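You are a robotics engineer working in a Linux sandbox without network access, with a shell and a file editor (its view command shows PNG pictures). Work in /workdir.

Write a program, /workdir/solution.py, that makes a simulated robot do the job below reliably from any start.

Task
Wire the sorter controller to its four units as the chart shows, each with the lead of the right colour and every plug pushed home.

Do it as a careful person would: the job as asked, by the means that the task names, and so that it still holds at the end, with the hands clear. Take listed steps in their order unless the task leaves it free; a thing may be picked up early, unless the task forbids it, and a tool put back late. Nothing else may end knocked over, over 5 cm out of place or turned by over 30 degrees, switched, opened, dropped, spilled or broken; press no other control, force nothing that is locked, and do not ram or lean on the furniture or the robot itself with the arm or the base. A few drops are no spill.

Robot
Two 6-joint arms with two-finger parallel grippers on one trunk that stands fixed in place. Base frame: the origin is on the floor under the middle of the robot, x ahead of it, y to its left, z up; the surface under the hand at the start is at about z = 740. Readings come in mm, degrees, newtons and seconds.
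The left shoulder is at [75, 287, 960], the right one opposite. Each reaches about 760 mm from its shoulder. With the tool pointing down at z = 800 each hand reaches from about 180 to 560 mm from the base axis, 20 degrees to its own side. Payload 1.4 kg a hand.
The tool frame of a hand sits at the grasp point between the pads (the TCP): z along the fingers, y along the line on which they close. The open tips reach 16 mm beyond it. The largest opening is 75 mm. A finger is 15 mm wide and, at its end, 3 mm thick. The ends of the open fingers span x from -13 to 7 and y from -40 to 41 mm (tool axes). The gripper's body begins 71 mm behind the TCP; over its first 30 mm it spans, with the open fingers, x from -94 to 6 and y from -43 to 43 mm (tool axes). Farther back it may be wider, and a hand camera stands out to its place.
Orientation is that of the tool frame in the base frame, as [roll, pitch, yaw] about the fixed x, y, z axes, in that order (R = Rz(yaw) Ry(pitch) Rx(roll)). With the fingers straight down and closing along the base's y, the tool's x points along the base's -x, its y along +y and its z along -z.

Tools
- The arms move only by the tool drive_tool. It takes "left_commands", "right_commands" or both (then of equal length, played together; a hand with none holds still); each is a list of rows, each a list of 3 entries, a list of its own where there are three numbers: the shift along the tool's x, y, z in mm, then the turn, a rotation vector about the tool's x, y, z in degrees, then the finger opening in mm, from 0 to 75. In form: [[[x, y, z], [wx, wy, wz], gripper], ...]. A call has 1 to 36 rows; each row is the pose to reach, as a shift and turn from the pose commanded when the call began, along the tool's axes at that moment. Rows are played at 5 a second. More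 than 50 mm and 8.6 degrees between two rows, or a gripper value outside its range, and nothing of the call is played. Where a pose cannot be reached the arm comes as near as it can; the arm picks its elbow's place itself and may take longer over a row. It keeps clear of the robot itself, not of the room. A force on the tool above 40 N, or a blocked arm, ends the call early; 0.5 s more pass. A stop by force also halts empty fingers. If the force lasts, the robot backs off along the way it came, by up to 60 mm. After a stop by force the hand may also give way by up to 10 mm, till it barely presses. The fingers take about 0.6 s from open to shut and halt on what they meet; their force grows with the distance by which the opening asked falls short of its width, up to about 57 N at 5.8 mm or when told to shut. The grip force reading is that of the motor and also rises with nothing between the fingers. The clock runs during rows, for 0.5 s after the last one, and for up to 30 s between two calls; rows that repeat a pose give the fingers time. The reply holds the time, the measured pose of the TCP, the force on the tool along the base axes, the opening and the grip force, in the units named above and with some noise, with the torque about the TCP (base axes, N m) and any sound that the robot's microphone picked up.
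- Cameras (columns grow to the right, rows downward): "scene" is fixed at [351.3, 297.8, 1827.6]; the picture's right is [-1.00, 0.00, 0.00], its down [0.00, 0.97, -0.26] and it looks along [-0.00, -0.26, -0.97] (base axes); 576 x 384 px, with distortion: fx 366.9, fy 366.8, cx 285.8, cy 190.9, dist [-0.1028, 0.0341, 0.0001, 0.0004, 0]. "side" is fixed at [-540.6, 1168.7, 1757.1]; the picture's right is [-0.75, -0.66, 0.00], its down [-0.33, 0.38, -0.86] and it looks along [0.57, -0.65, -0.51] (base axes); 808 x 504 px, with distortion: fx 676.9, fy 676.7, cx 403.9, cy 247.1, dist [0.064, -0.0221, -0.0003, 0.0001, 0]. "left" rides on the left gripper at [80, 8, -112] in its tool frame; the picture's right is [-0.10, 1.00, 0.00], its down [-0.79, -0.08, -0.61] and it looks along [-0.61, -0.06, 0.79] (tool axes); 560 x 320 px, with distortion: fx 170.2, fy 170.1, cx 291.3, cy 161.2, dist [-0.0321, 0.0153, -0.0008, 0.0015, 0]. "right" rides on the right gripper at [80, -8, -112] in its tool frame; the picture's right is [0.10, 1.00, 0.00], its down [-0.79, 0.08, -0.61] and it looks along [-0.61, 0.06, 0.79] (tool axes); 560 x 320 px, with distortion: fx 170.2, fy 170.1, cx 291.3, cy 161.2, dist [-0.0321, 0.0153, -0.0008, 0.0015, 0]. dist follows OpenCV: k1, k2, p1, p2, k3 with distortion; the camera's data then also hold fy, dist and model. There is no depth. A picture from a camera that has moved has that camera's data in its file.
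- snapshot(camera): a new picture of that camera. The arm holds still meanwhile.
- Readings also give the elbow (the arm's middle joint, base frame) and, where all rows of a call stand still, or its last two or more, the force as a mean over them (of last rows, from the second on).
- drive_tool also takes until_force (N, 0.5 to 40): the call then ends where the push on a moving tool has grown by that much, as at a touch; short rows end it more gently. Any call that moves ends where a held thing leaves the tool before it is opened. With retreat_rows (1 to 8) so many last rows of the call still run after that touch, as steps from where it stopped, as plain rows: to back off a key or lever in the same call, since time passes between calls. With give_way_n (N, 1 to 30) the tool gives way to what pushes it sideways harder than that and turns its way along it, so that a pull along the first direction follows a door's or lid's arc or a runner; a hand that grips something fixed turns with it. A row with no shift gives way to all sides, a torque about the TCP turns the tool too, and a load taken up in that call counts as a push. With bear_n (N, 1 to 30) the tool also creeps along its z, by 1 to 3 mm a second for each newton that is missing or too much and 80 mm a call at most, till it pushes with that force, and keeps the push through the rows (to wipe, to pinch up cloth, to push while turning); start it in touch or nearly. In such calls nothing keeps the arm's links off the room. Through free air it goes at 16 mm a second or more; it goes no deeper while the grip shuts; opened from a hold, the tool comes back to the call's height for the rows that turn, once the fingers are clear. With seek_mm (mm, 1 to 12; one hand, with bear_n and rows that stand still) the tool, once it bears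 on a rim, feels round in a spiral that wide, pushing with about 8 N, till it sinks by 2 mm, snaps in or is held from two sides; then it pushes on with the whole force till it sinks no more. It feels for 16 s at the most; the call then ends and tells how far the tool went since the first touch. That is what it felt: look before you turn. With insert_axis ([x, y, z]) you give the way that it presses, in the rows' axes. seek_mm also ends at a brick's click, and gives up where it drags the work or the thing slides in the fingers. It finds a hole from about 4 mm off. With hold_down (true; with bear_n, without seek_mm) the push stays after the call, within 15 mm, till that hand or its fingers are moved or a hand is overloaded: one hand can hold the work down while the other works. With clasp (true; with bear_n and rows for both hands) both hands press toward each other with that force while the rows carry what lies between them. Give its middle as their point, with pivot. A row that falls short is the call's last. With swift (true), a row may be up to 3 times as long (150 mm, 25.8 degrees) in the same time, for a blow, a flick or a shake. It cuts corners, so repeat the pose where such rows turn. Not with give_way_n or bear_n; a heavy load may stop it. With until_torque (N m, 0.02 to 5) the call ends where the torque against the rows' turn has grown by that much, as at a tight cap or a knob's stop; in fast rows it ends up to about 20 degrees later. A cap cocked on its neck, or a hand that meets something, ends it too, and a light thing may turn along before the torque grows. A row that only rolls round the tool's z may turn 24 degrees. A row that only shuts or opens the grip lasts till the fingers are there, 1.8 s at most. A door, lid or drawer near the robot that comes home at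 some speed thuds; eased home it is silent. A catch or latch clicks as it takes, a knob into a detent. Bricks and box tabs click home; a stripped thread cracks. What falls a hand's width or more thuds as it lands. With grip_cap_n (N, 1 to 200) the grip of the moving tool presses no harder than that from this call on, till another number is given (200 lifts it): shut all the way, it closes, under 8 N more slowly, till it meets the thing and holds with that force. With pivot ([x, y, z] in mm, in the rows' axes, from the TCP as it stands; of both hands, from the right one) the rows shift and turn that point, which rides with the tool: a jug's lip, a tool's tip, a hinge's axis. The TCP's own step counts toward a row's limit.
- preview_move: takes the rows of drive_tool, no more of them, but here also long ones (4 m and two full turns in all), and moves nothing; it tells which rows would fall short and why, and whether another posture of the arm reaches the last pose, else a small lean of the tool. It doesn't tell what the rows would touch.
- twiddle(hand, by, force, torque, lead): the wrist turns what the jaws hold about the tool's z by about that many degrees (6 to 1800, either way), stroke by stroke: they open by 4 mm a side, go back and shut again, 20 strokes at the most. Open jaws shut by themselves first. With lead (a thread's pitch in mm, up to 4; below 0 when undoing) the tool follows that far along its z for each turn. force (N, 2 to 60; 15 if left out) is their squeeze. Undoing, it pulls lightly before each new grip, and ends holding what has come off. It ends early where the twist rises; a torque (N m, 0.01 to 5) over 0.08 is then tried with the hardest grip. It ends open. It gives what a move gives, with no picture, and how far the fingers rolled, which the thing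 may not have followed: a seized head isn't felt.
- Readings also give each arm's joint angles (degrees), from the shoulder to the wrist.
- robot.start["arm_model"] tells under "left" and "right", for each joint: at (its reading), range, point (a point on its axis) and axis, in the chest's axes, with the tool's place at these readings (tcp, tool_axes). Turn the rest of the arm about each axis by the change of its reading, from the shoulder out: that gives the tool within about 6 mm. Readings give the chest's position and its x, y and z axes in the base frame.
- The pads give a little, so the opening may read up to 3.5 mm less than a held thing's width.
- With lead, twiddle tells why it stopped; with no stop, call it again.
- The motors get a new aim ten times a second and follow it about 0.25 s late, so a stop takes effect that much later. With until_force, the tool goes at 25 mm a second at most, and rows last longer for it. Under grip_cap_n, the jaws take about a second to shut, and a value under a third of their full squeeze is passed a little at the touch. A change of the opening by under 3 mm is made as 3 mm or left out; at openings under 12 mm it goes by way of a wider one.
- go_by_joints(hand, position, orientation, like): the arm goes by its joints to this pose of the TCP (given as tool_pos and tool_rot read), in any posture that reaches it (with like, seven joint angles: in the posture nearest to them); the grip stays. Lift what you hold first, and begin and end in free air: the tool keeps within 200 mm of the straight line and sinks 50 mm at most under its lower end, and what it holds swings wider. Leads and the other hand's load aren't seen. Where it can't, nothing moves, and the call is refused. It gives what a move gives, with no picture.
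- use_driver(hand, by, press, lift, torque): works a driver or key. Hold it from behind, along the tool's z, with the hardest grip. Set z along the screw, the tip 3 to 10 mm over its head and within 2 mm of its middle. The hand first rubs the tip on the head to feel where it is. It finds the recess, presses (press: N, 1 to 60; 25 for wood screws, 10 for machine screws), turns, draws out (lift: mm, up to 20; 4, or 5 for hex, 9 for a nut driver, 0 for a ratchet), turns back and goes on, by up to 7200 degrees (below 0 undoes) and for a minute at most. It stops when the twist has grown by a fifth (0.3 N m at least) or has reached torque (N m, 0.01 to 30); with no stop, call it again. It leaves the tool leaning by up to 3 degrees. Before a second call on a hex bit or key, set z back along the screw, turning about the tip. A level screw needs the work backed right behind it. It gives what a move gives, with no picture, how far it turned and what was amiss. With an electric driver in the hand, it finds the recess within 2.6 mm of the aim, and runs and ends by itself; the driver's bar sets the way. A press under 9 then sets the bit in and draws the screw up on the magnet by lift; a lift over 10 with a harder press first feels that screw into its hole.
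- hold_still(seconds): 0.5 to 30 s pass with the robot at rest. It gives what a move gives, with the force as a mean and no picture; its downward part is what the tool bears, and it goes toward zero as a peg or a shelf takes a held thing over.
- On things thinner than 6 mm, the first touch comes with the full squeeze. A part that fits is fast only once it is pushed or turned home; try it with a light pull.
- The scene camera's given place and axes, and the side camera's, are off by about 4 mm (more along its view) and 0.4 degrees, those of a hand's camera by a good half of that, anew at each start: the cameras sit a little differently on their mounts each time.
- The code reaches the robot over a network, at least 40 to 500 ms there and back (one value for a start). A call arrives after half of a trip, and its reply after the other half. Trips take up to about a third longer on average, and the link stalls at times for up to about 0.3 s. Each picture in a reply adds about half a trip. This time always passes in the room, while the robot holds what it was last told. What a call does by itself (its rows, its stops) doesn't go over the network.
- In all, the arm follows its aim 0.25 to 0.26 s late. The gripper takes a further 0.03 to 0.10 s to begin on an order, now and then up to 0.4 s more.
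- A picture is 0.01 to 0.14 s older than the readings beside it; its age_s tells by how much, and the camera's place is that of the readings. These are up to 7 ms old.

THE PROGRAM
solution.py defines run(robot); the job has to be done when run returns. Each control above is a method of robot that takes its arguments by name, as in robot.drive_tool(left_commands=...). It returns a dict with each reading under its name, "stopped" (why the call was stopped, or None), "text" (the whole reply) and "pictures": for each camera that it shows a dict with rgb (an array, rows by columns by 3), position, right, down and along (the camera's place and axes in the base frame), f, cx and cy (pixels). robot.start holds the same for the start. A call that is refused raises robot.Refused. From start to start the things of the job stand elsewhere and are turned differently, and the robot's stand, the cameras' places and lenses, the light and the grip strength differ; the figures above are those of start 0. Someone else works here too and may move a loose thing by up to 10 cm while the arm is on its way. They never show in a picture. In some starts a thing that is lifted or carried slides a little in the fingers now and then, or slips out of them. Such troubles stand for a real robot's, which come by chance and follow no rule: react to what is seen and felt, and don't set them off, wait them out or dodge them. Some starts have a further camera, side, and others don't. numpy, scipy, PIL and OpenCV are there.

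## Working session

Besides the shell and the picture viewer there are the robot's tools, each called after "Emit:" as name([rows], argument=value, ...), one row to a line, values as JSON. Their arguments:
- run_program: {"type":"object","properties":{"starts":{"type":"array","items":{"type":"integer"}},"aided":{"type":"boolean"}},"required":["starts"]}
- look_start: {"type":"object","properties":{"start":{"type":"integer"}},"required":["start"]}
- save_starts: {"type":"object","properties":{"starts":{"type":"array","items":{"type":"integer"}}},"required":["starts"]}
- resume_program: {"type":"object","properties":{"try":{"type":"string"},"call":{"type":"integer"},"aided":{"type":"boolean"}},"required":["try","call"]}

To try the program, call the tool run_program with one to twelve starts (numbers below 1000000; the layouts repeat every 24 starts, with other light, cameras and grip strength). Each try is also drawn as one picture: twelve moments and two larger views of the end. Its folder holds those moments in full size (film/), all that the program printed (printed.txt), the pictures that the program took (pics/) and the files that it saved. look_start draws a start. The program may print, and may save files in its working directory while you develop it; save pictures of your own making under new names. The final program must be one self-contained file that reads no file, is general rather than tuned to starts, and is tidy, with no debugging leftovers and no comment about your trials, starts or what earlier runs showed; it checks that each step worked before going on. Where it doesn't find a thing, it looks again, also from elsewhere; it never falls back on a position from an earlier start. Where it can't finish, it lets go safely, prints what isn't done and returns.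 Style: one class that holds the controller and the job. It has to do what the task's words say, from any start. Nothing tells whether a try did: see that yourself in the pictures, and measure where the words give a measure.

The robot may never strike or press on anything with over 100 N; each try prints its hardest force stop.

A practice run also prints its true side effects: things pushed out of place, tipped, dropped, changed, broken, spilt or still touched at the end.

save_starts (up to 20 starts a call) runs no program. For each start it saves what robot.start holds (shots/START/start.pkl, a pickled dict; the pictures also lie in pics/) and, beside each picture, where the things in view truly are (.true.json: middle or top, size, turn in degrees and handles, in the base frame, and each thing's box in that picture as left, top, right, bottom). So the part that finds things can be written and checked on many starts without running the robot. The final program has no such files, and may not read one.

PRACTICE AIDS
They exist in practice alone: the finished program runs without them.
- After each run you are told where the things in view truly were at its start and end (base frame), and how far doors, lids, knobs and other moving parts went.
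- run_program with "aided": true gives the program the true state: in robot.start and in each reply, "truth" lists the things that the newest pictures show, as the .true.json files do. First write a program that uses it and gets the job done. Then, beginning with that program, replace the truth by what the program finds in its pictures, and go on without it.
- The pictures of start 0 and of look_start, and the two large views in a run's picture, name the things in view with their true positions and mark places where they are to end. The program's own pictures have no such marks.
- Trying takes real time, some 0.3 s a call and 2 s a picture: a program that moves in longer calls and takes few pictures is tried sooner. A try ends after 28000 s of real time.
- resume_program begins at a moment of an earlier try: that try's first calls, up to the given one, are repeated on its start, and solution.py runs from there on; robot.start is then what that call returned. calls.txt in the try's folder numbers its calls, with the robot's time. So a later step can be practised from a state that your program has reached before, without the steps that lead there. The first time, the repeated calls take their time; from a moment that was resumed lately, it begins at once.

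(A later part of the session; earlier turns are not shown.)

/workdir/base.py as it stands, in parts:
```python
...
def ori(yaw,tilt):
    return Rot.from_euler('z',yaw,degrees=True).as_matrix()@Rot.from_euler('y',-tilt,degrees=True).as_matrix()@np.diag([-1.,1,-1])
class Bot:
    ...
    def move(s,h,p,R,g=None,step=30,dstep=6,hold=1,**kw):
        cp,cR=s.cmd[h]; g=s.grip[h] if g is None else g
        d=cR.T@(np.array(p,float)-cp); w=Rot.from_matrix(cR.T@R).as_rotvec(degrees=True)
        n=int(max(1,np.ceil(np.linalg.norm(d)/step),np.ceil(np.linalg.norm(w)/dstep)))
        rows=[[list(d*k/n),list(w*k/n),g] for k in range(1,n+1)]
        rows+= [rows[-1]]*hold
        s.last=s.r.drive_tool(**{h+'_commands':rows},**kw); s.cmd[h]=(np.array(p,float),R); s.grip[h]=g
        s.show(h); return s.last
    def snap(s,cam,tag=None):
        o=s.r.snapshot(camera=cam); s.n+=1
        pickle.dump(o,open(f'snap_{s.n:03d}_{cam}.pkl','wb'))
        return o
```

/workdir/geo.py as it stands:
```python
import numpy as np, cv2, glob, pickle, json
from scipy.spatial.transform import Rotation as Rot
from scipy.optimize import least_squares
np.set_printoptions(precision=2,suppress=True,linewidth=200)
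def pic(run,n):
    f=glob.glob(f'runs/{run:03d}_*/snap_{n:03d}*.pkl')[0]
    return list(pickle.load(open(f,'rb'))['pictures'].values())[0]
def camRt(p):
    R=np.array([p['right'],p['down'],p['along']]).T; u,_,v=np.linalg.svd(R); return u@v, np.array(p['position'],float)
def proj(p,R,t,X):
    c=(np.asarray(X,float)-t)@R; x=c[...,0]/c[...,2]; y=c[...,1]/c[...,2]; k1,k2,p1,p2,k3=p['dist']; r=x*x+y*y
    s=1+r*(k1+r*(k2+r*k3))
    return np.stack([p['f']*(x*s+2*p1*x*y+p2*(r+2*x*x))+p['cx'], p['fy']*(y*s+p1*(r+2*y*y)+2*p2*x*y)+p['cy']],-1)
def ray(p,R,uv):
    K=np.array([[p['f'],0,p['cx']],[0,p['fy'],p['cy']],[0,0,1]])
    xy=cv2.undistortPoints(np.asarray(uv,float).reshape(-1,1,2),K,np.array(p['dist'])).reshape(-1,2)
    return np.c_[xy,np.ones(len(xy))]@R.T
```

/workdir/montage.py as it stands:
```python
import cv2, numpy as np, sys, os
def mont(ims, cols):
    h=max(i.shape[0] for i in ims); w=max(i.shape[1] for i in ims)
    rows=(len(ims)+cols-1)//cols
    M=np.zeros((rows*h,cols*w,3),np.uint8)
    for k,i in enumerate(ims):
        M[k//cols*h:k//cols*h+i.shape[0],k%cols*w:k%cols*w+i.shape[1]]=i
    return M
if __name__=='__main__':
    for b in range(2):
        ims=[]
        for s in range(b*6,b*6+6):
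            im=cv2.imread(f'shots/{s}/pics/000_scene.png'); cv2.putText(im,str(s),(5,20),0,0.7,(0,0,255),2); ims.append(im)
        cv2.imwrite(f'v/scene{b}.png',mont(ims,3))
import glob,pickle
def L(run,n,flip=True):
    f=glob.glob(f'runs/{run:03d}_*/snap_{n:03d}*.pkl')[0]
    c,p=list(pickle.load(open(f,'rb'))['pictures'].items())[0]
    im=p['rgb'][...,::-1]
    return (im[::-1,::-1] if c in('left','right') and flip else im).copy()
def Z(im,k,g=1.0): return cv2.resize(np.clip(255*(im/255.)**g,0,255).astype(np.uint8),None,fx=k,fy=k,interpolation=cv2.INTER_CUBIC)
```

View /workdir/v/a.png

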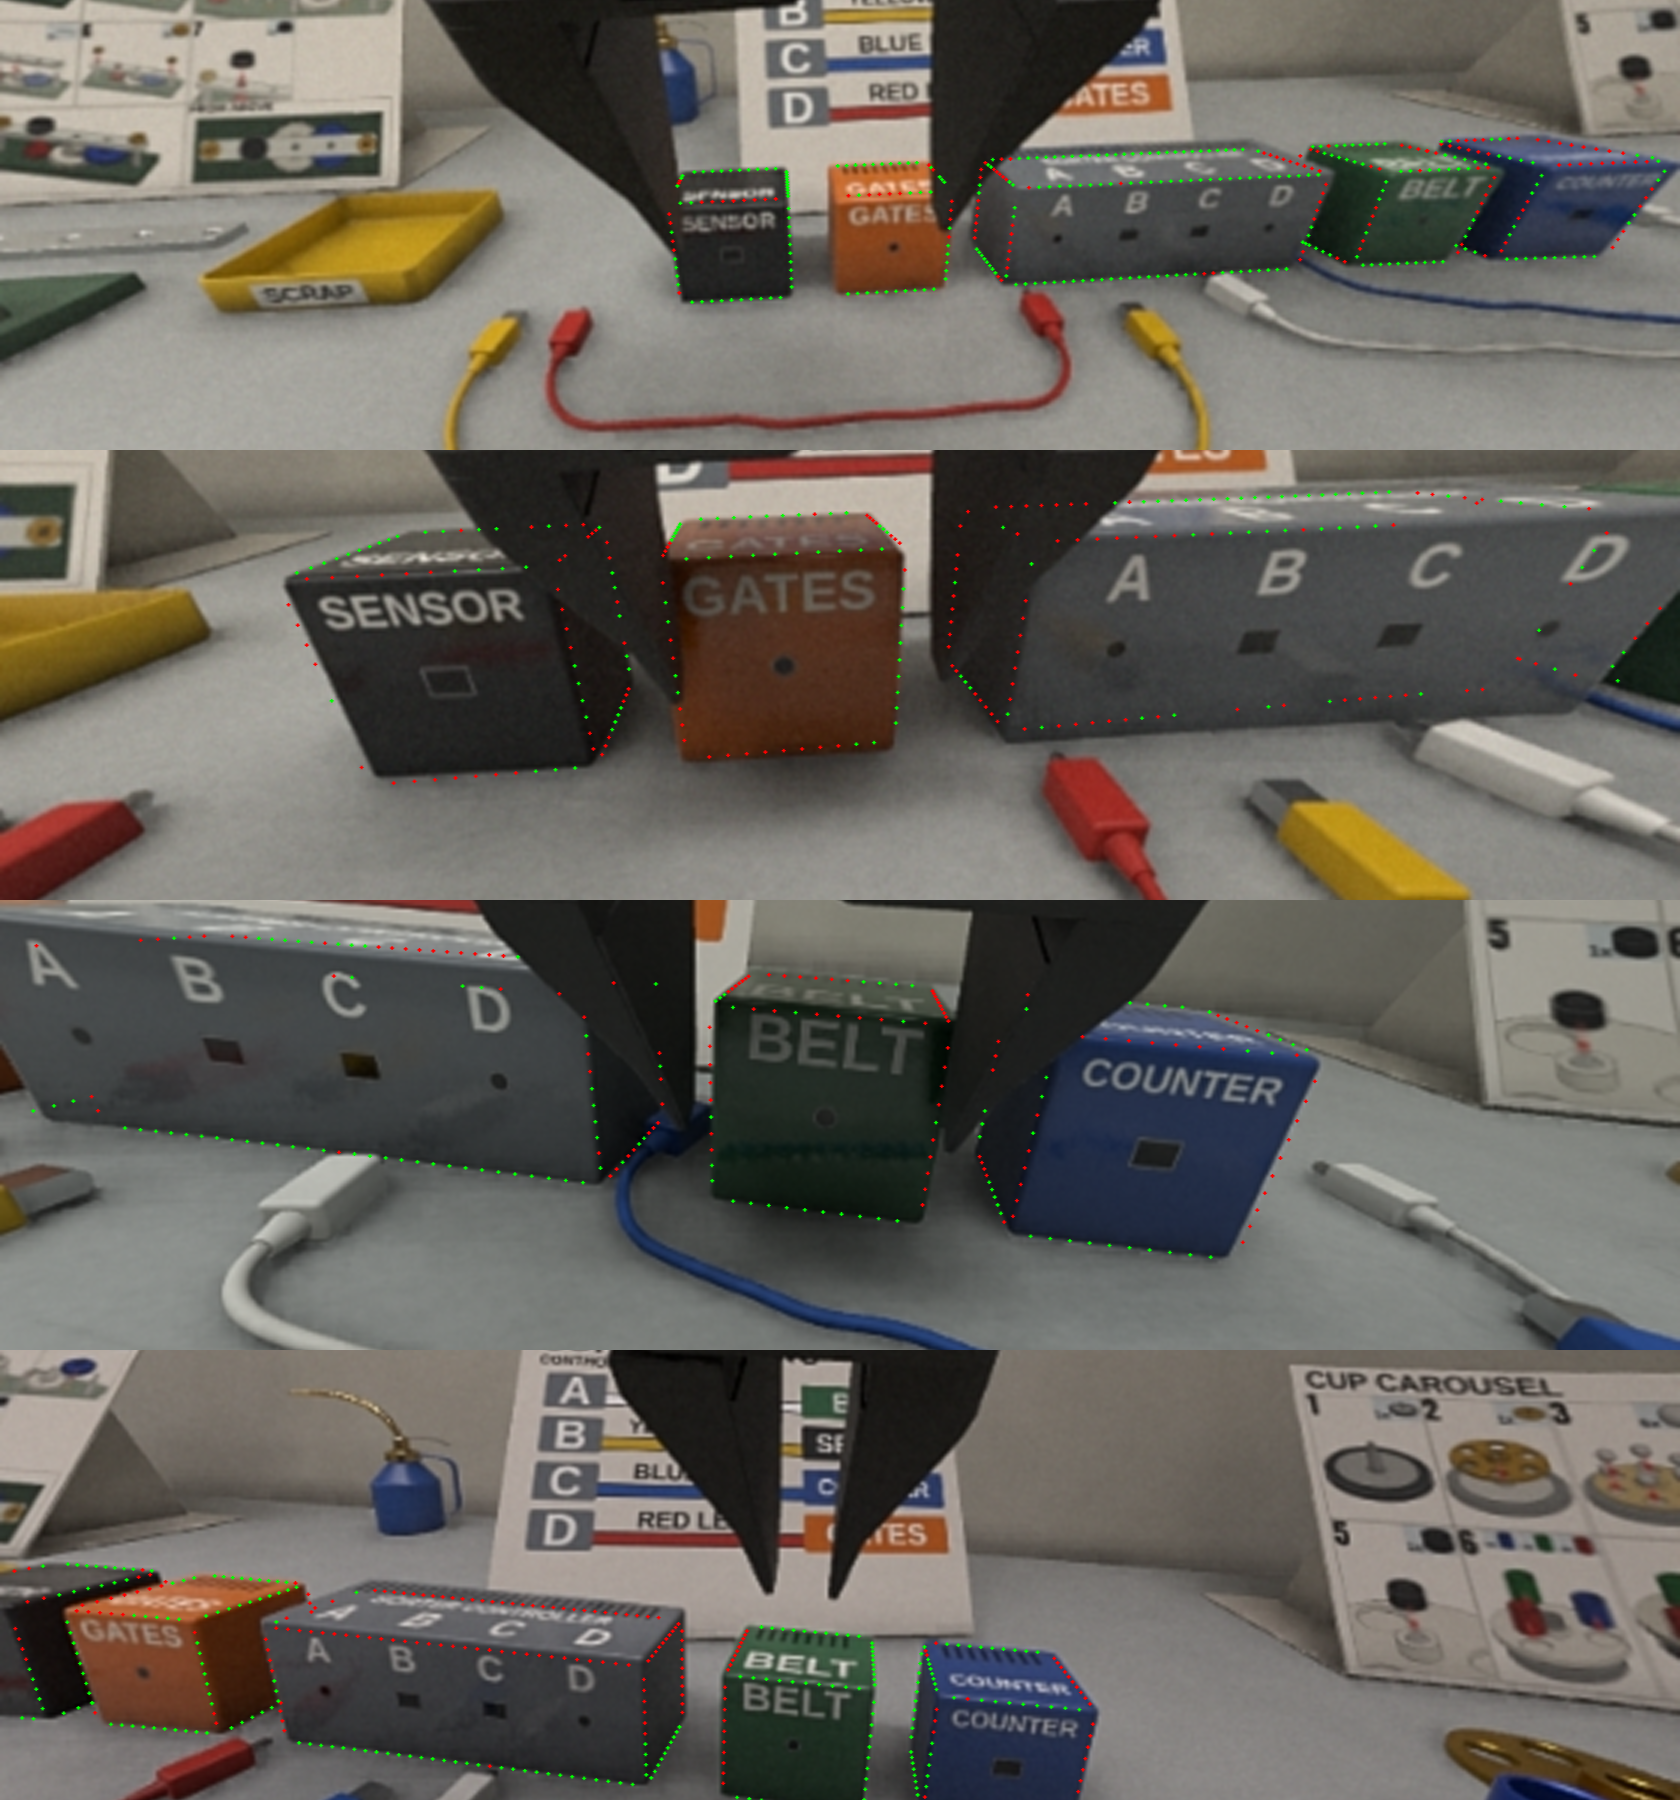

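```bash
cd /workdir; cat > cal0.py <<'E'
from geo import *
def unflip(pts,x0,y0,k): 
    q=(np.array(pts,float)+.5)/k-.5+[x0,y0]; return np.c_[559-q[:,0],319-q[:,1]]
a=dict(sTL=(62,133),sBL=(180,394),sBR=(468,380),sS=(278,268),gTL=(572,98),gTR=(885,95),gBL=(590,376),gBR=(872,361),gS=(724,246),cBL=(1024,349),cBR=(1782,309),A=(1168,224),B=(1357,216),C=(1545,207),D=(1744,198))
b=dict(cBL=(62,1092),cBR=(797,1177),A=(108,981),B=(298,1001),C=(480,1021),D=(665,1042),bTL=(953,932),bBL=(950,1196),bBR=(1228,1230),bS=(1099,1090),nBL=(1348,1244),nBR=(1638,1275),nTR=(1757,1018),nS=(1540,1139))
c=dict(sBL=(682,302),sBR=(792,296),gBL=(837,294),gBR=(943,290),cBL=(1003,286),cBR=(1302,268),cTL=(1007,189),cTR=(1330,173),A=(1057,238),B=(1128,234),C=(1200,231),D=(1269,228),gS=(894,247),sS=(732,254),bBL=(1347,266),bBR=(1452,262),bS=(1423,221),nBL=(1497,260),nBR=(1603,255),nS=(1580,213))
e=dict(gS=(143,1672),A=(325,1690),B=(408,1700),C=(494,1710),D=(584,1721),bS=(793,1744),nS=(1006,1767),cBL=(287,1741),cBR=(648,1785),cTR=(648,1657),cTL=(265,1620),gBR=(219,1733),gBL=(100,1722),gTL=(66,1609),bTL=(724,1674),bTR=(876,1689),nTR=(1098,1708),nTL=(936,1693))
S=[(pic(4,7),a,unflip(list(a.values()),80,110,4),0),(pic(4,13),b,unflip(np.array(list(b.values()))-[0,760],0,90,4),0),(pic(4,1),c,unflip(list(c.values()),0,100,3),0),(pic(5,3),e,unflip(np.array(list(e.values()))-[0,1350],0,100,3),1)]
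def model(x,name):
    W,H,hs,CW,CH,chs=x[:6]
    k='sgcbn'.index(name[0]) if len(name)>1 else 2
    bx,by=np.insert(x[6:14].reshape(4,2),2,0,0)[k]
    if len(name)==1: u,z=(1.5-'ABCD'.index(name))*50,chs
    elif name[1]=='S': u,z=0,hs
    else: u=(CW if k==2 else W)/2*(1 if name[2]=='L' else -1); z=(CH if k==2 else H) if name[1]=='T' else 0
    return [bx,by+u,z]
def res(x):
    r=[]
    for j,(P,d,u,o) in enumerate(S):
        R,t=camRt(P); e=x[14+6*j:20+6*j]
        R=Rot.from_rotvec(e[:3]).as_matrix()@R; t=t+e[3:]-[(488,-50,740),(482,45,740)][o]
        r+=list((proj(P,R,t,[model(x,n) for n in d])-u).ravel()/.5)+list(e[:3]/.2)+list(e[3:]/50)
    return r
x0=np.r_[70,70,35,210,70,35, 0,285,0,185,0,-185,0,-285,np.zeros(24)]
s=least_squares(res,x0,loss='soft_l1'); x=s.x
print(x[:6]); print(x[6:14].reshape(4,2)); print(x[14:].reshape(4,6)*[57.3,57.3,57.3,1,1,1]); print(s.fun*.5)
E
python3 cal0.py
```

```text
[ 72.43  70.31  35.36 212.35  73.43  35.43]
[[   0.61  288.27]
 [  -0.16  184.12]
 [   0.24 -183.76]
 [   0.77 -286.85]]
[[ -1.15   1.29   1.5    3.94  -1.56  -4.29]
 [ -1.45  -1.19   0.58   2.37   2.6   -1.11]
 [ -1.13  -0.64   1.85  -4.97  -5.78 -14.32]
 [  0.67  -5.25   1.42  -8.06  -3.87  -8.4 ]]
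[ 0.42  0.45  0.04 -0.2   0.08  0.05 -1.29  0.45  4.85 -3.27 -0.01 -0.71 -0.36  0.21  0.3   0.38 -0.73 -0.12 -0.49 -0.2  -0.42 -0.34  0.12 -0.04  0.03  0.29  0.11  0.23  0.35  0.09 -0.05  0.06  0.07
  0.04 -0.02 -0.04  0.79  0.47  0.07 -0.09 -0.41 -0.11 -0.05 -0.1  -0.09 -0.11 -0.25 -0.06  0.07 -0.23  0.1   0.    0.1   0.07 -0.22 -0.22  0.12  0.36  0.24 -0.43 -2.16  0.6   0.58  0.12 -0.06 -0.05
  0.03  0.02  0.03 -0.01 -0.21 -0.14  0.45 -0.3  -0.21 -0.36 -0.14  0.25 -0.06  0.09  2.2  -0.4  -3.35  0.44 -1.11 -0.07  0.52 -0.02  0.09 -0.08  0.39  0.16 -0.05  0.35  0.39  0.09 -0.14 -0.04 -1.39
 -0.06  0.13  0.08  0.02  0.44  0.77  0.11 -0.82 -0.46  0.25 -0.12 -0.05 -0.03  0.08 -0.05 -0.06 -0.14 -0.69  0.01 -0.22  0.07 -0.49  0.22 -0.63  0.16 -0.58  0.27 -0.44 -0.   -0.15  0.33  0.5   0.18
  0.9  -0.33  2.06 -0.76  1.24 -0.09  0.28 -0.11  0.   -0.13 -0.01 -0.04  0.04  0.26  0.86  0.28  0.19 -0.3  -0.91 -0.3   0.03 -0.23  0.06 -0.08 -0.04 -0.08]
```

```bash
cd /workdir; python3 - <<'E'
s=open('base.py').read()
s=s.replace("o=s.r.snapshot(camera=cam); s.n+=1","o=s.r.snapshot(camera=cam); s.n+=1; o['read']={k:v for k,v in s.last.items() if k not in('pictures','truth','text')}; o['cmd']=dict(s.cmd)")
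open('base.py','w').write(s)
E
cat base.py > solution.py; cat >> solution.py <<'E'
def run(robot):
    b=Bot(robot)
    b.move('left',[330,250,1000],ori(0,30)); b.move('right',[330,-250,1000],ori(0,30))
    for h,sg in (('left',1),('right',-1)):
        for g in (75,50,30,16,0):
            b.move(h,[420,sg*250,1080],ori(0,60),g=g,hold=4); b.snap(h)
        b.move(h,[330,sg*250,950],ori(0,38),g=16)
    b.snap('scene'); b.snap('side')
    for h,sg in (('left',1),('right',-1)):
        for p,yaw,tilt in [((330,250,880),0,38),((400,380,830),-10,38),((430,290,800),0,38),((430,190,800),0,38),((400,150,780),0,38),((430,150,780),0,38),((400,150,780),0,38),((400,150,800),0,38),((430,70,800),0,38),((430,-20,800),0,38),((430,-70,800),0,38),((350,0,800),0,38),((350,0,800),20*sg,38),((350,0,800),-20*sg,38),((350,100,860),0,20)]:
            b.move(h,np.array(p)*[1,sg,1],ori(yaw*(sg if abs(yaw)==10 else 1),tilt)); b.snap(h)
        b.move(h,[330,sg*300,950],ori(0,38),g=16)
E
```

```text
(no output)
```

Emit:
run_program(starts=[3,10])

```text
start 3: the program ran to its end; ended at 121 s after 88 calls; force stops 0; side effects: none; picture: runs/006_start3/film.png
truly, at the start (base frame, mm): yellow lead middle [304.0, 209.0, 743.0]; yellow plug middle [349.0, 418.0, 747.0], turned -78.0 degrees; yellow plug middle [433.0, 37.0, 747.0], turned -78.0 degrees; red lead middle [355.0, 263.0, 743.0]; red plug middle [424.0, 405.0, 747.0], turned -93.0 degrees; red plug middle [411.0, 115.0, 747.0], turned -92.0 degrees; white lead middle [248.0, -222.0, 707.0]; white plug middle [294.0, -14.0, 755.0], turned -67.0 degrees; white plug middle [346.0, -398.0, 749.0], turned -83.0 degrees; blue lead middle [317.0, -152.0, 743.0]; blue plug middle [417.0, -29.0, 747.0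], turned -105.0 degrees; blue plug middle [341.0, -309.0, 747.0], turned -105.0 degrees
truly, at the end (base frame, mm): yellow lead middle [304.0, 209.0, 743.0]; yellow plug middle [349.0, 418.0, 747.0], turned -78.0 degrees; yellow plug middle [433.0, 37.0, 747.0], turned -78.0 degrees; red lead middle [355.0, 263.0, 743.0]; red plug middle [424.0, 405.0, 747.0], turned -93.0 degrees; red plug middle [411.0, 115.0, 747.0], turned -92.0 degrees; white lead middle [248.0, -222.0, 707.0]; white plug middle [294.0, -14.0, 755.0], turned -67.0 degrees; white plug middle [346.0, -398.0, 749.0], turned -83.0 degrees; blue lead middle [317.0, -152.0, 743.0]; blue plug middle [417.0, -29.0, 747.0], turned -105.0 degrees; blue plug middle [341.0, -309.0, 747.0], turned -105.0 degrees; sorting cup middle [493.0, -535.0, 762.0], turned -90.0 degrees; bearing ball middle [397.0, -613.0, 761.0], turned -90.0 degrees; bearing ball middle [439.0, -613.0, 761.0], turned -90.0 degrees; bearing ball middle [397.0, -655.0, 761.0], turned -90.0 degrees
eft t 71.4 p [349.6   1.2 801.7] p-cmd [-0.4  1.2  1.7] rot-cmd [-0.5  0.1 -0.1] F [-0.2, 2.2, 0.1] w 16.0 0.0 stop None
 left t 74.6 p [348.5  -0.1 796.3] p-cmd [-1.5 -0.1 -3.7] rot-cmd [0.6 0.1 0.3] F [0.7, -1.5, -1.5] w 16.0 0.1 stop None
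 left t 77.4 p [347.9 101.5 854.8] p-cmd [-2.1  1.5 -5.2] rot-cmd [ 0.8  0.4 -0.2] F [1.7, -1.3, -1.7] w 16.0 0.0 stop None
 left t 80.8 p [332.  300.  951.4] p-cmd [2.  0.  1.4] rot-cmd [ 0.1 -0.3  0.4] F [1.0, 0.3, 1.2] w 16.0 0.1 stop None
 right t 82.5 p [ 331.  -250.1  883. ] p-cmd [ 1.  -0.1  3. ] rot-cmd [ 0.1 -0.2  0.1] F [0.2, 0.3, 0.7] w 16.0 0.1 stop None
 right t 85.5 p [ 396.  -378.9  828.6] p-cmd [-4.   1.1 -1.4] rot-cmd [-0.1  0.8 -0.1] F [-1.9, 1.3, 1.2] w 16.0 0.1 stop None
 right t 88.1 p [ 425.3 -289.7  798.8] p-cmd [-4.7  0.3 -1.2] rot-cmd [0.2 0.7 0.4] F [-1.0, -0.6, 0.6] w 16.0 0.1 stop None
 right t 90.8 p [ 430.2 -190.6  801.4] p-cmd [ 0.2 -0.6  1.4] rot-cmd [ 0.4 -0.3  0.4] F [0.3, -0.4, 0.4] w 16.0 0.0 stop None
 right t 93.0 p [ 401.6 -148.9  784.1] p-cmd [1.6 1.1 4.1] rot-cmd [ 0.5 -0.1  0.5] F [0.0, 0.0, 0.9] w 16.0 0.1 stop None
 right t 95.2 p [ 429.6 -149.   782.5] p-cmd [-0.4  1.   2.5] rot-cmd [ 0.2 -0.6 -0.1] F [-1.6, -1.1, 0.0] w 16.0 0.0 stop None
 right t 97.4 p [ 398.5 -150.8  776.3] p-cmd [-1.5 -0.8 -3.7] rot-cmd [-0.2  0.9  0.3] F [2.8, 1.3, -1.6] w 16.0 0.1 stop None
 right t 99.4 p [ 397.  -151.8  795.1] p-cmd [-3.  -1.8 -4.9] rot-cmd [-0.   0.7  0.3] F [1.0, -0.7, -1.2] w 16.0 0.1 stop None
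 right t 101.8 p [430.1 -70.7 801.8] p-cmd [ 0.1 -0.7  1.8] rot-cmd [ 0.6 -0.2  0.3] F [-1.9, -1.6, 0.6] w 16.0 0.0 stop None
 right t 104.1 p [428.9  19.1 803.4] p-cmd [-1.1 -0.9  3.4] rot-cmd [ 0.6 -0.   0.3] F [-1.6, -2.0, 0.7] w 16.0 0.0 stop None
 right t 106.4 p [429.8  69.1 804.1] p-cmd [-0.2 -0.9  4.1] rot-cmd [ 0.6 -0.   0.4] F [-1.6, -1.8, -0.2] w 16.0 0.0 stop None
 right t 108.9 p [349.8  -0.6 795.5] p-cmd [-0.2 -0.6 -4.5] rot-cmd [-0.3  0.8  0.3] F [1.8, 1.4, -0.6] w 16.0 0.1 stop None
 right t 111.5 p [349.8  -0.5 801.9] p-cmd [-0.2 -0.5  1.9] rot-cmd [0.6 0.2 0.2] F [-0.2, -1.8, 0.0] w 16.0 0.1 stop None
 right t 114.7 p [348.6  -0.5 796.2] p-cmd [-1.4 -0.5 -3.8] rot-cmd [-0.5  0.5 -0. ] F [0.5, 1.3, -0.3] w 16.0 0.1 stop None
 right t 117.5 p [ 348.1 -102.6  854.2] p-cmd [-1.9 -2.6 -5.8] rot-cmd [-0.6  0.3  0.5] F [1.0, 0.1, -1.1] w 16.0 0.0 stop None
 right t 120.8 p [ 332.7 -299.9  951.1] p-cmd [2.7 0.1 1.1] rot-cmd [-0.1 -0.4 -0.3] F [0.7, 0.6, 0.4] w 16.0 0.1 stop None

start 10: the program ran to its end; ended at 97 s after 88 calls; force stops 0; side effects: none; picture: runs/006_start10/film.png
truly, at the start (base frame, mm): yellow lead middle [331.0, 230.0, 744.0]; yellow plug middle [404.0, 431.0, 747.0], turned -85.0 degrees; yellow plug middle [435.0, 43.0, 747.0], turned -87.0 degrees; red lead middle [330.0, 236.0, 744.0]; red plug middle [407.0, 376.0, 747.0], turned -94.0 degrees; red plug middle [376.0, 84.0, 748.0], turned -97.0 degrees; white lead middle [399.0, -204.0, 743.0]; white plug middle [450.0, 4.0, 747.0], turned -80.0 degrees; white plug middle [520.0, -380.0, 747.0], turned -80.0 degrees; blue lead middle [369.0, -274.0, 744.0]; blue plug middle [436.0, -131.0, 747.0], turned -92.0 degrees; blue plug middle [431.0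, -420.0, 747.0], turned -91.0 degrees
truly, at the end (base frame, mm): yellow lead middle [331.0, 230.0, 744.0]; yellow plug middle [404.0, 431.0, 747.0], turned -85.0 degrees; yellow plug middle [435.0, 43.0, 747.0], turned -87.0 degrees; red lead middle [330.0, 236.0, 744.0]; red plug middle [407.0, 376.0, 747.0], turned -94.0 degrees; red plug middle [376.0, 84.0, 748.0], turned -97.0 degrees; white lead middle [399.0, -204.0, 743.0]; white plug middle [450.0, 4.0, 747.0], turned -80.0 degrees; white plug middle [520.0, -380.0, 747.0], turned -80.0 degrees; blue lead middle [369.0, -274.0, 744.0]; blue plug middle [436.0, -131.0, 747.0], turned -92.0 degrees; blue plug middle [431.0, -420.0, 747.0], turned -91.0 degrees; sorting cup middle [493.0, -535.0, 762.0], turned -90.0 degrees; bearing ball middle [397.0, -613.0, 761.0], turned -90.0 degrees; bearing ball middle [439.0, -613.0, 761.0], turned -90.0 degrees; bearing ball middle [397.0, -655.0, 761.0], turned -90.0 degrees
stop None
 left t 57.0 p [350.    0.9 802.4] p-cmd [0.  0.9 2.4] rot-cmd [-0.5 -0.1  0. ] F [-0.7, 3.0, 0.4] w 15.9 0.0 stop None
 left t 59.6 p [348.3   0.3 796.4] p-cmd [-1.7  0.3 -3.6] rot-cmd [0.8 0.5 0.2] F [0.0, -0.9, 0.0] w 15.9 0.0 stop None
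 left t 61.9 p [346.9 101.  855.4] p-cmd [-3.1  1.  -4.6] rot-cmd [ 0.9  0.5 -0.5] F [-0.1, -1.2, -0.8] w 15.9 0.1 stop None
 left t 64.7 p [332.1 300.3 951.6] p-cmd [2.1 0.3 1.6] rot-cmd [ 0.  -0.5  0.3] F [1.5, -1.1, 0.7] w 15.9 0.1 stop None
 right t 66.3 p [ 330.7 -250.5  883.7] p-cmd [ 0.7 -0.5  3.7] rot-cmd [-0.1 -0.2  0. ] F [-0.8, 0.7, 1.0] w 15.9 0.0 stop None
 right t 68.8 p [ 395.7 -378.6  830.1] p-cmd [-4.3  1.4  0.1] rot-cmd [-0.   0.2 -0.4] F [-2.6, 2.0, 1.7] w 15.9 0.0 stop None
 right t 70.8 p [ 426.6 -289.7  799.8] p-cmd [-3.4  0.3 -0.2] rot-cmd [0.1 0.4 0.2] F [-1.6, -0.3, 0.7] w 15.9 0.0 stop None
 right t 72.9 p [ 430.6 -189.7  802. ] p-cmd [0.6 0.3 2. ] rot-cmd [ 0.3 -0.4  0.2] F [-1.4, -0.6, 0.1] w 15.9 0.0 stop None
 right t 74.6 p [ 401.9 -149.   783.1] p-cmd [1.9 1.  3.1] rot-cmd [ 0.3 -0.2  0.2] F [1.1, -0.6, 0.6] w 15.9 0.0 stop None
 right t 76.3 p [ 430.6 -148.8  782.9] p-cmd [0.6 1.2 2.9] rot-cmd [ 0.3 -0.8 -0.2] F [-1.2, -0.1, -0.1] w 15.9 0.1 stop None
 right t 78.0 p [ 399.9 -151.   775.1] p-cmd [-0.1 -1.  -4.9] rot-cmd [-0.3  0.9  0.2] F [1.7, 0.2, -0.7] w 15.9 0.1 stop None
 right t 79.4 p [ 397.  -151.9  794.8] p-cmd [-3.  -1.9 -5.2] rot-cmd [-0.2  0.7  0.2] F [0.0, -0.3, -1.3] w 15.9 0.1 stop None
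 right t 81.3 p [430.2 -71.  800.9] p-cmd [ 0.2 -1.   0.9] rot-cmd [ 0.4 -0.3  0.1] F [-1.5, -1.4, -0.3] w 15.9 0.0 stop None
 right t 83.2 p [429.8  20.5 803. ] p-cmd [-0.2  0.5  3. ] rot-cmd [ 0.6 -0.2  0.2] F [-2.0, -4.0, 1.0] w 15.9 0.1 stop None
 right t 84.9 p [429.7  70.4 804.4] p-cmd [-0.3  0.4  4.4] rot-cmd [ 0.6 -0.1  0.2] F [-1.9, -2.6, 0.3] w 15.9 0.0 stop None
 right t 87.0 p [349.4  -0.5 795.6] p-cmd [-0.6 -0.5 -4.4] rot-cmd [-0.6  0.8  0.2] F [0.3, 2.2, -0.2] w 15.9 0.1 stop None
 right t 89.0 p [350.2   0.7 802.3] p-cmd [0.2 0.7 2.3] rot-cmd [0.6 0.1 0.2] F [-0.8, -2.6, -0.1] w 15.9 0.0 stop None
 right t 91.7 p [348.3  -0.6 795.6] p-cmd [-1.7 -0.6 -4.4] rot-cmd [-0.6  0.3 -0.3] F [0.4, 1.8, -1.0] w 15.9 0.0 stop None
 right t 93.9 p [ 347.7 -100.9  855.5] p-cmd [-2.3 -0.9 -4.5] rot-cmd [-0.6  0.2  0.6] F [-0.6, -0.2, -1.3] w 15.9 0.0 stop None
 right t 96.8 p [ 331.  -299.8  950.5] p-cmd [1.  0.2 0.5] rot-cmd [ 0.2 -0.3 -0.4] F [1.6, 0.9, 0.2] w 15.9 0.1 stop None
```

```bash
cd /workdir; python3 - <<'E'
import re
s=open('geo.py').read()
s=s.replace("""def pic(run,n):
    f=glob.glob(f'runs/{run:03d}_*/snap_{n:03d}*.pkl')[0]
    return list(pickle.load(open(f,'rb'))['pictures'].values())[0]""","""def snap(run,n):
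    r=f'{run:03d}_*' if isinstance(run,int) else run
    return pickle.load(open(glob.glob(f'runs/{r}/snap_{n:03d}*.pkl')[0],'rb'))
def pic(run,n):
    return list(snap(run,n)['pictures'].values())[0]""")
open('geo.py','w').write(s)
s=open('montage.py').read()
s=s.replace("f=glob.glob(f'runs/{run:03d}_*/snap_{n:03d}*.pkl')[0]","r=f'{run:03d}_*' if isinstance(run,int) else run; f=glob.glob(f'runs/{r}/snap_{n:03d}*.pkl')[0]")
open('montage.py','w').write(s)
E
python3 -c "
from montage import *
cv2.imwrite('v/a.png',mont([Z(L('006_start3',n)[:200,130:410],3,.6) for n in (1,3,5,6,8,10)],2))
"
```

```text
(no output)
```

View /workdir/v/a.png

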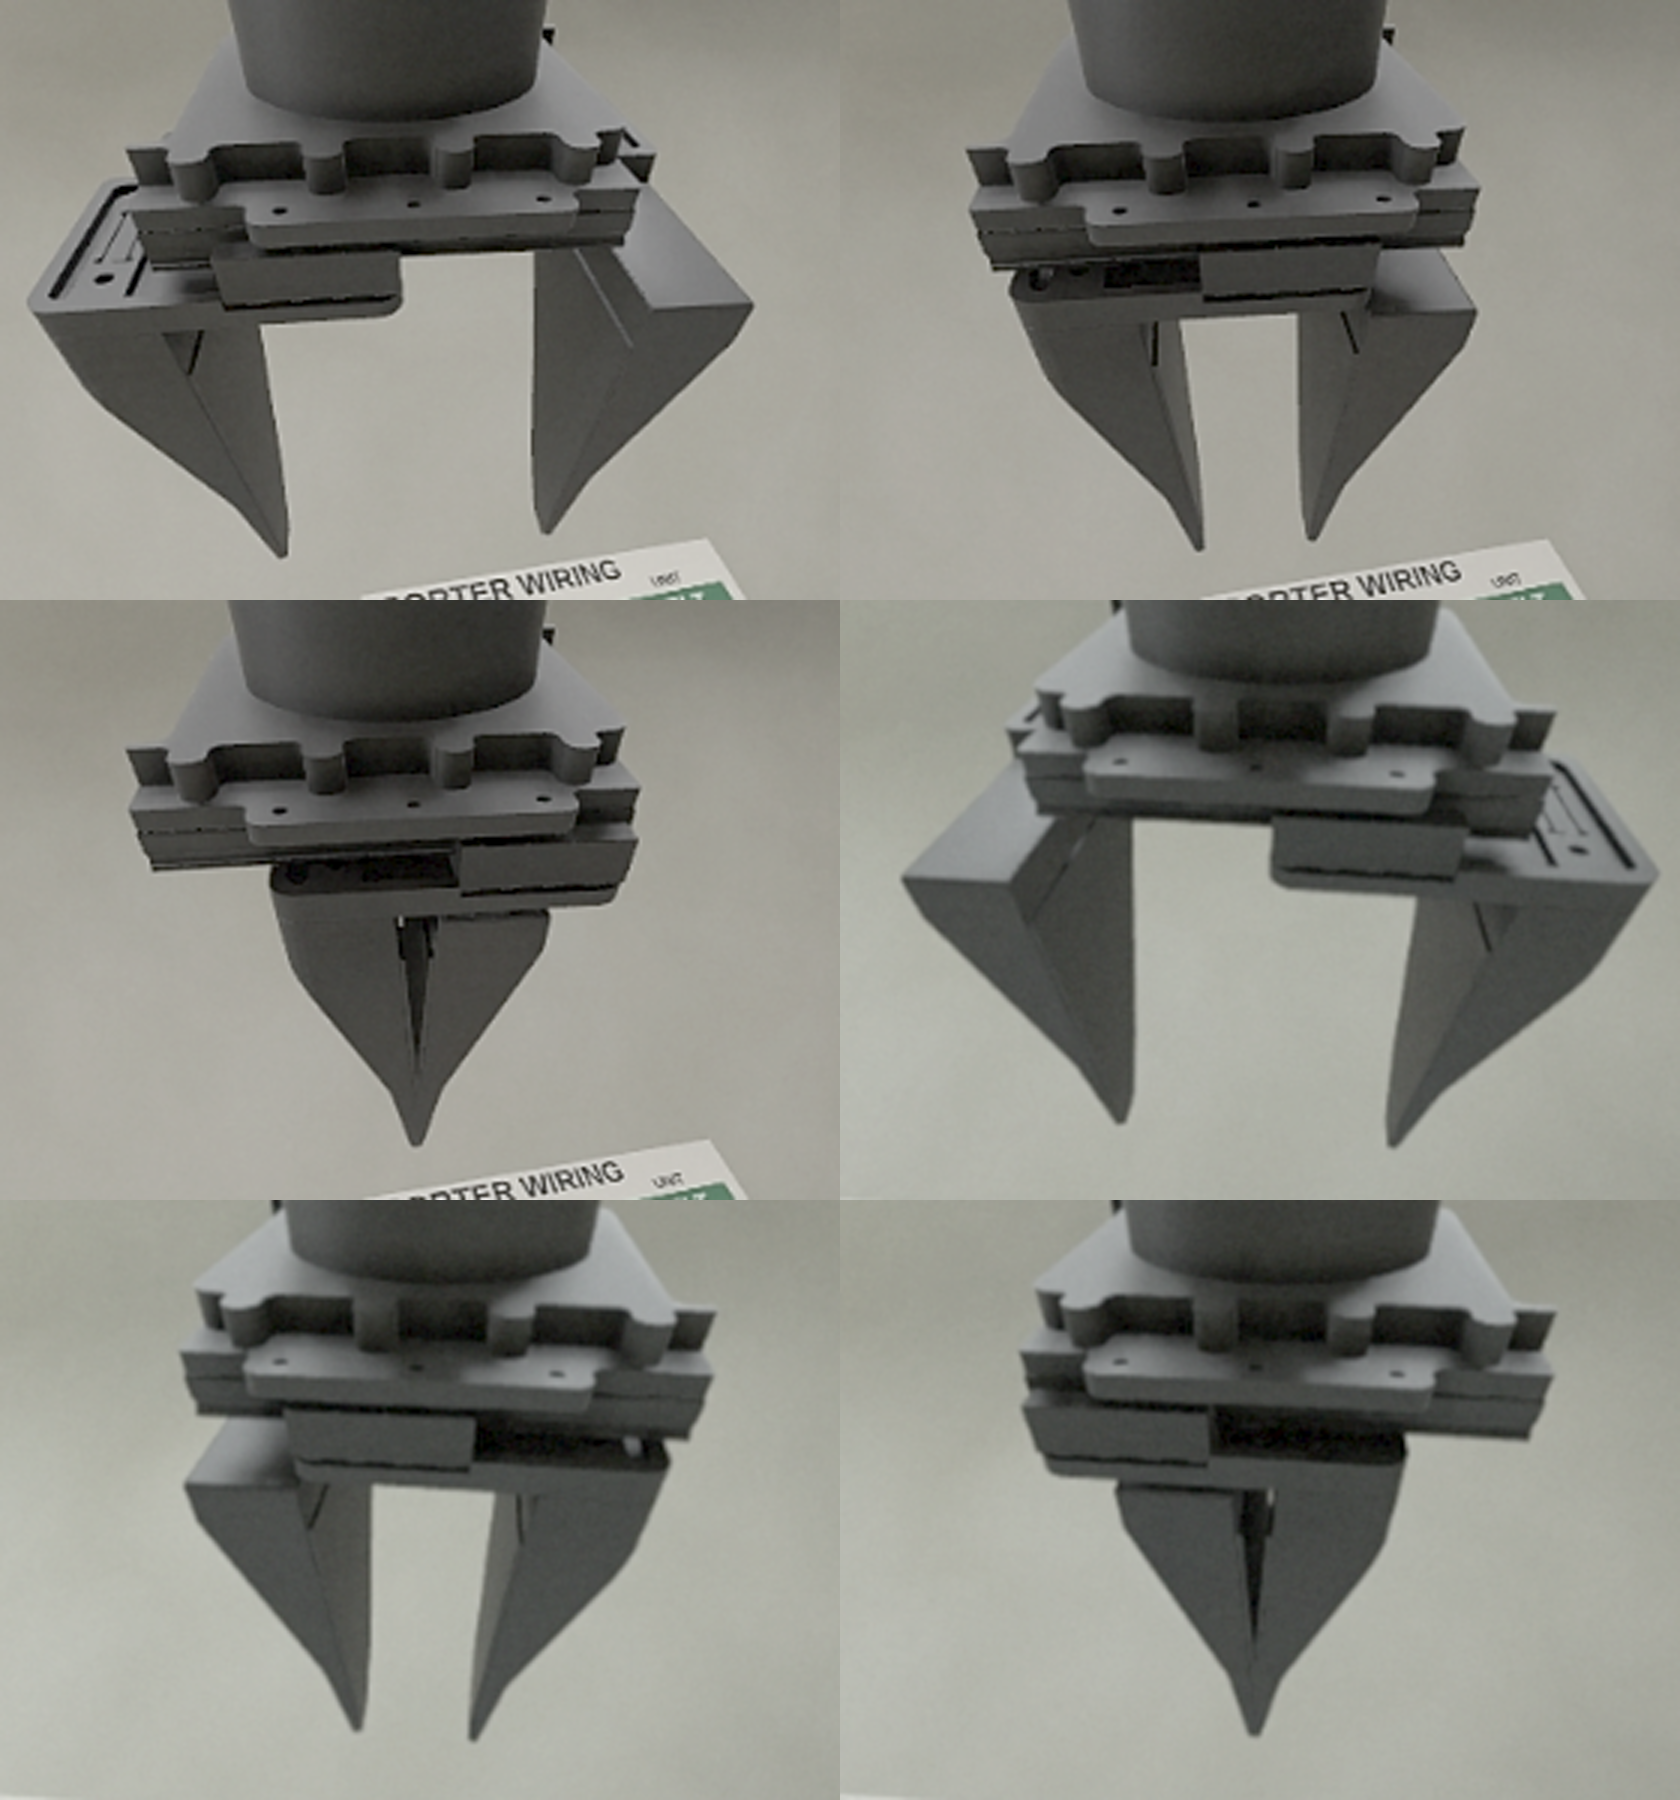

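```bash
cd /workdir; python3 - <<'E'
from geo import *
for s in range(0,24,2):
    st=pickle.load(open(f'shots/{s}/start.pkl','rb')); o=[]
    for h in('left','right'):
        p=st['pictures'][h]; R,t=camRt(p); T=Rot.from_euler('xyz',st[h+'_tool_rot'],degrees=True).as_matrix()
        o+=[T.T@(t-st[h+'_tool_pos']), Rot.from_matrix(T.T@R).as_euler('xyz',degrees=True)]
    print(s,*o,p['f'],p['cx'],p['cy'],p['dist'][:2],p['rgb'].shape)
def unflip(pts,x0,y0,k): 
    q=(np.array(pts,float)+.5)/k-.5+[x0,y0]; return np.c_[559-q[:,0],319-q[:,1]]
# left hand; image-left finger / image-right finger
Lf={'tip':[(282,558),(1199-840,552),(415,1146-600)],'knee':[(232,499),(1166-840,496),(391,1090-600)],'sh':[(102,404),(1058-840,393),(300,980-600)],'top':[(28,305),(1010-840,295),(270,884-600)],'inner':[(288,520),(1203-840,515),None],'innertop':[(260,325),(1180-840,320),None]}
Rf={'tip':[(546,535),(1313-840,541),(418,1146-600)],'knee':[(588,478),(1345-840,484),(443,1088-600)],'sh':[(733,338),(1464-840,344),(542,953-600)],'top':[(754,305),(1477-840,311),(550,914-600)],'inner':[(534,505),(1300-840,508),None],'innertop':[(535,252),(1298-840,315),None]}
for F,sg in((Lf,1),(Rf,-1)):
  for name,pts in F.items():
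    def f(X):
        r=[]
        for n,q in zip((1,3,5),pts):
            if q is None: continue
            o=snap('006_start3',n); p=o['pictures']['left']; rd=o['read']; T=Rot.from_euler('xyz',rd['left_tool_rot'],degrees=True).as_matrix()
            P=T@(X+[0,sg*rd['left_width']/2,0])+rd['left_tool_pos']
            r+=list(proj(p,*camRt(p),P)-unflip([q],130,0,3)[0])
        return r
    s=least_squares(f,np.zeros(3)); print(sg,name,s.x,s.fun)
E
```

```text
0 [  79.23    7.83 -112.23] [-37.78  -0.08  95.53] [  79.5    -9.41 -112.85] [-37.74  -0.05  84.35] 170.2 291.3 161.2 [-0.03  0.02] (320, 560, 3)
2 [  79.76    7.88 -112.51] [-37.7   -0.01  95.52] [  79.41   -6.66 -112.41] [-37.7   -0.04  84.34] 170.2 291.3 161.2 [-0.03  0.02] (320, 560, 3)
4 [  80.25    7.72 -112.38] [-37.83   0.05  95.66] [  80.33   -6.51 -112.85] [-37.8    0.01  84.42] 170.2 291.3 161.2 [-0.03  0.02] (320, 560, 3)
6 [  79.24    8.12 -112.54] [-37.66   0.02  95.5 ] [  78.58   -8.32 -112.42] [-37.67  -0.    84.38] 170.2 291.3 161.2 [-0.03  0.02] (320, 560, 3)
8 [  79.53    7.5  -111.93] [-37.71   0.    95.64] [  80.81   -7.4  -112.8 ] [-37.69   0.06  84.52] 170.2 291.3 161.2 [-0.03  0.02] (320, 560, 3)
10 [  79.84    7.99 -112.57] [-37.77  -0.08  95.58] [  79.7    -6.82 -112.9 ] [-37.72   0.02  84.39] 170.2 291.3 161.2 [-0.03  0.02] (320, 560, 3)
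12 [  79.56    8.08 -112.26] [-37.63  -0.02  95.59] [  78.62   -7.24 -112.3 ] [-37.68   0.    84.46] 170.2 291.3 161.2 [-0.03  0.02] (320, 560, 3)
14 [  79.61    7.68 -112.42] [-37.74   0.04  95.57] [  78.42   -7.14 -112.89] [-37.76  -0.03  84.33] 170.2 291.3 161.2 [-0.03  0.02] (320, 560, 3)
16 [  79.3     7.72 -112.41] [-37.77  -0.03  95.63] [  79.17   -8.85 -112.6 ] [-37.77  -0.03  84.41] 170.2 291.3 161.2 [-0.03  0.02] (320, 560, 3)
18 [  79.78    7.55 -112.37] [-37.72  -0.1   95.55] [  80.5    -7.01 -112.49] [-37.73  -0.07  84.39] 170.2 291.3 161.2 [-0.03  0.02] (320, 560, 3)
20 [  79.33    8.36 -112.3 ] [-37.8    0.15  95.61] [  78.68   -8.08 -112.29] [-37.84   0.07  84.39] 170.2 291.3 161.2 [-0.03  0.02] (320, 560, 3)
22 [  79.64    7.41 -112.07] [-37.83  -0.05  95.53] [  80.52   -7.88 -112.77] [-37.79  -0.09  84.4 ] 170.2 291.3 161.2 [-0.03  0.02] (320, 560, 3)
1 tip [ 7.03  0.37 14.96] [ 0.34  0.2  -0.86  0.02  0.51 -0.22]
1 knee [  7.22   6.03 -13.87] [ 0.2  -0.68 -0.62  0.4   0.42  0.28]
1 sh [  4.03  22.16 -45.39] [ 0.49  1.61 -0.96  0.4   0.47 -2.04]
1 top [  4.6   23.17 -66.84] [ 0.52  0.96 -1.17  0.43  0.66 -1.43]
1 inner [-7.05 -0.38 17.54] [ 0.    0.01 -0.   -0.01]
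1 innertop [-45.81   1.44 -24.6 ] [ 0.01  0.11 -0.01 -0.11]
-1 tip [ 6.14 -1.33 16.33] [-0.22  0.31  0.56 -0.35 -0.34  0.05]
-1 knee [ 4.42 -7.65 -8.37] [-0.17  0.48  0.47 -0.23 -0.3  -0.24]
-1 sh [  6.   -23.96 -51.96] [-0.19 -0.23  0.37 -0.72 -0.18  0.93]
-1 top [  6.21 -23.76 -59.77] [-0.07  0.35  0.21 -0.01 -0.14 -0.34]
-1 inner [-3.66  0.57 14.08] [ 0.07  0.73 -0.07 -0.72]
-1 innertop [-44.4   -1.22 -34.4 ] [-0.53 -9.81  0.55  9.66]
```

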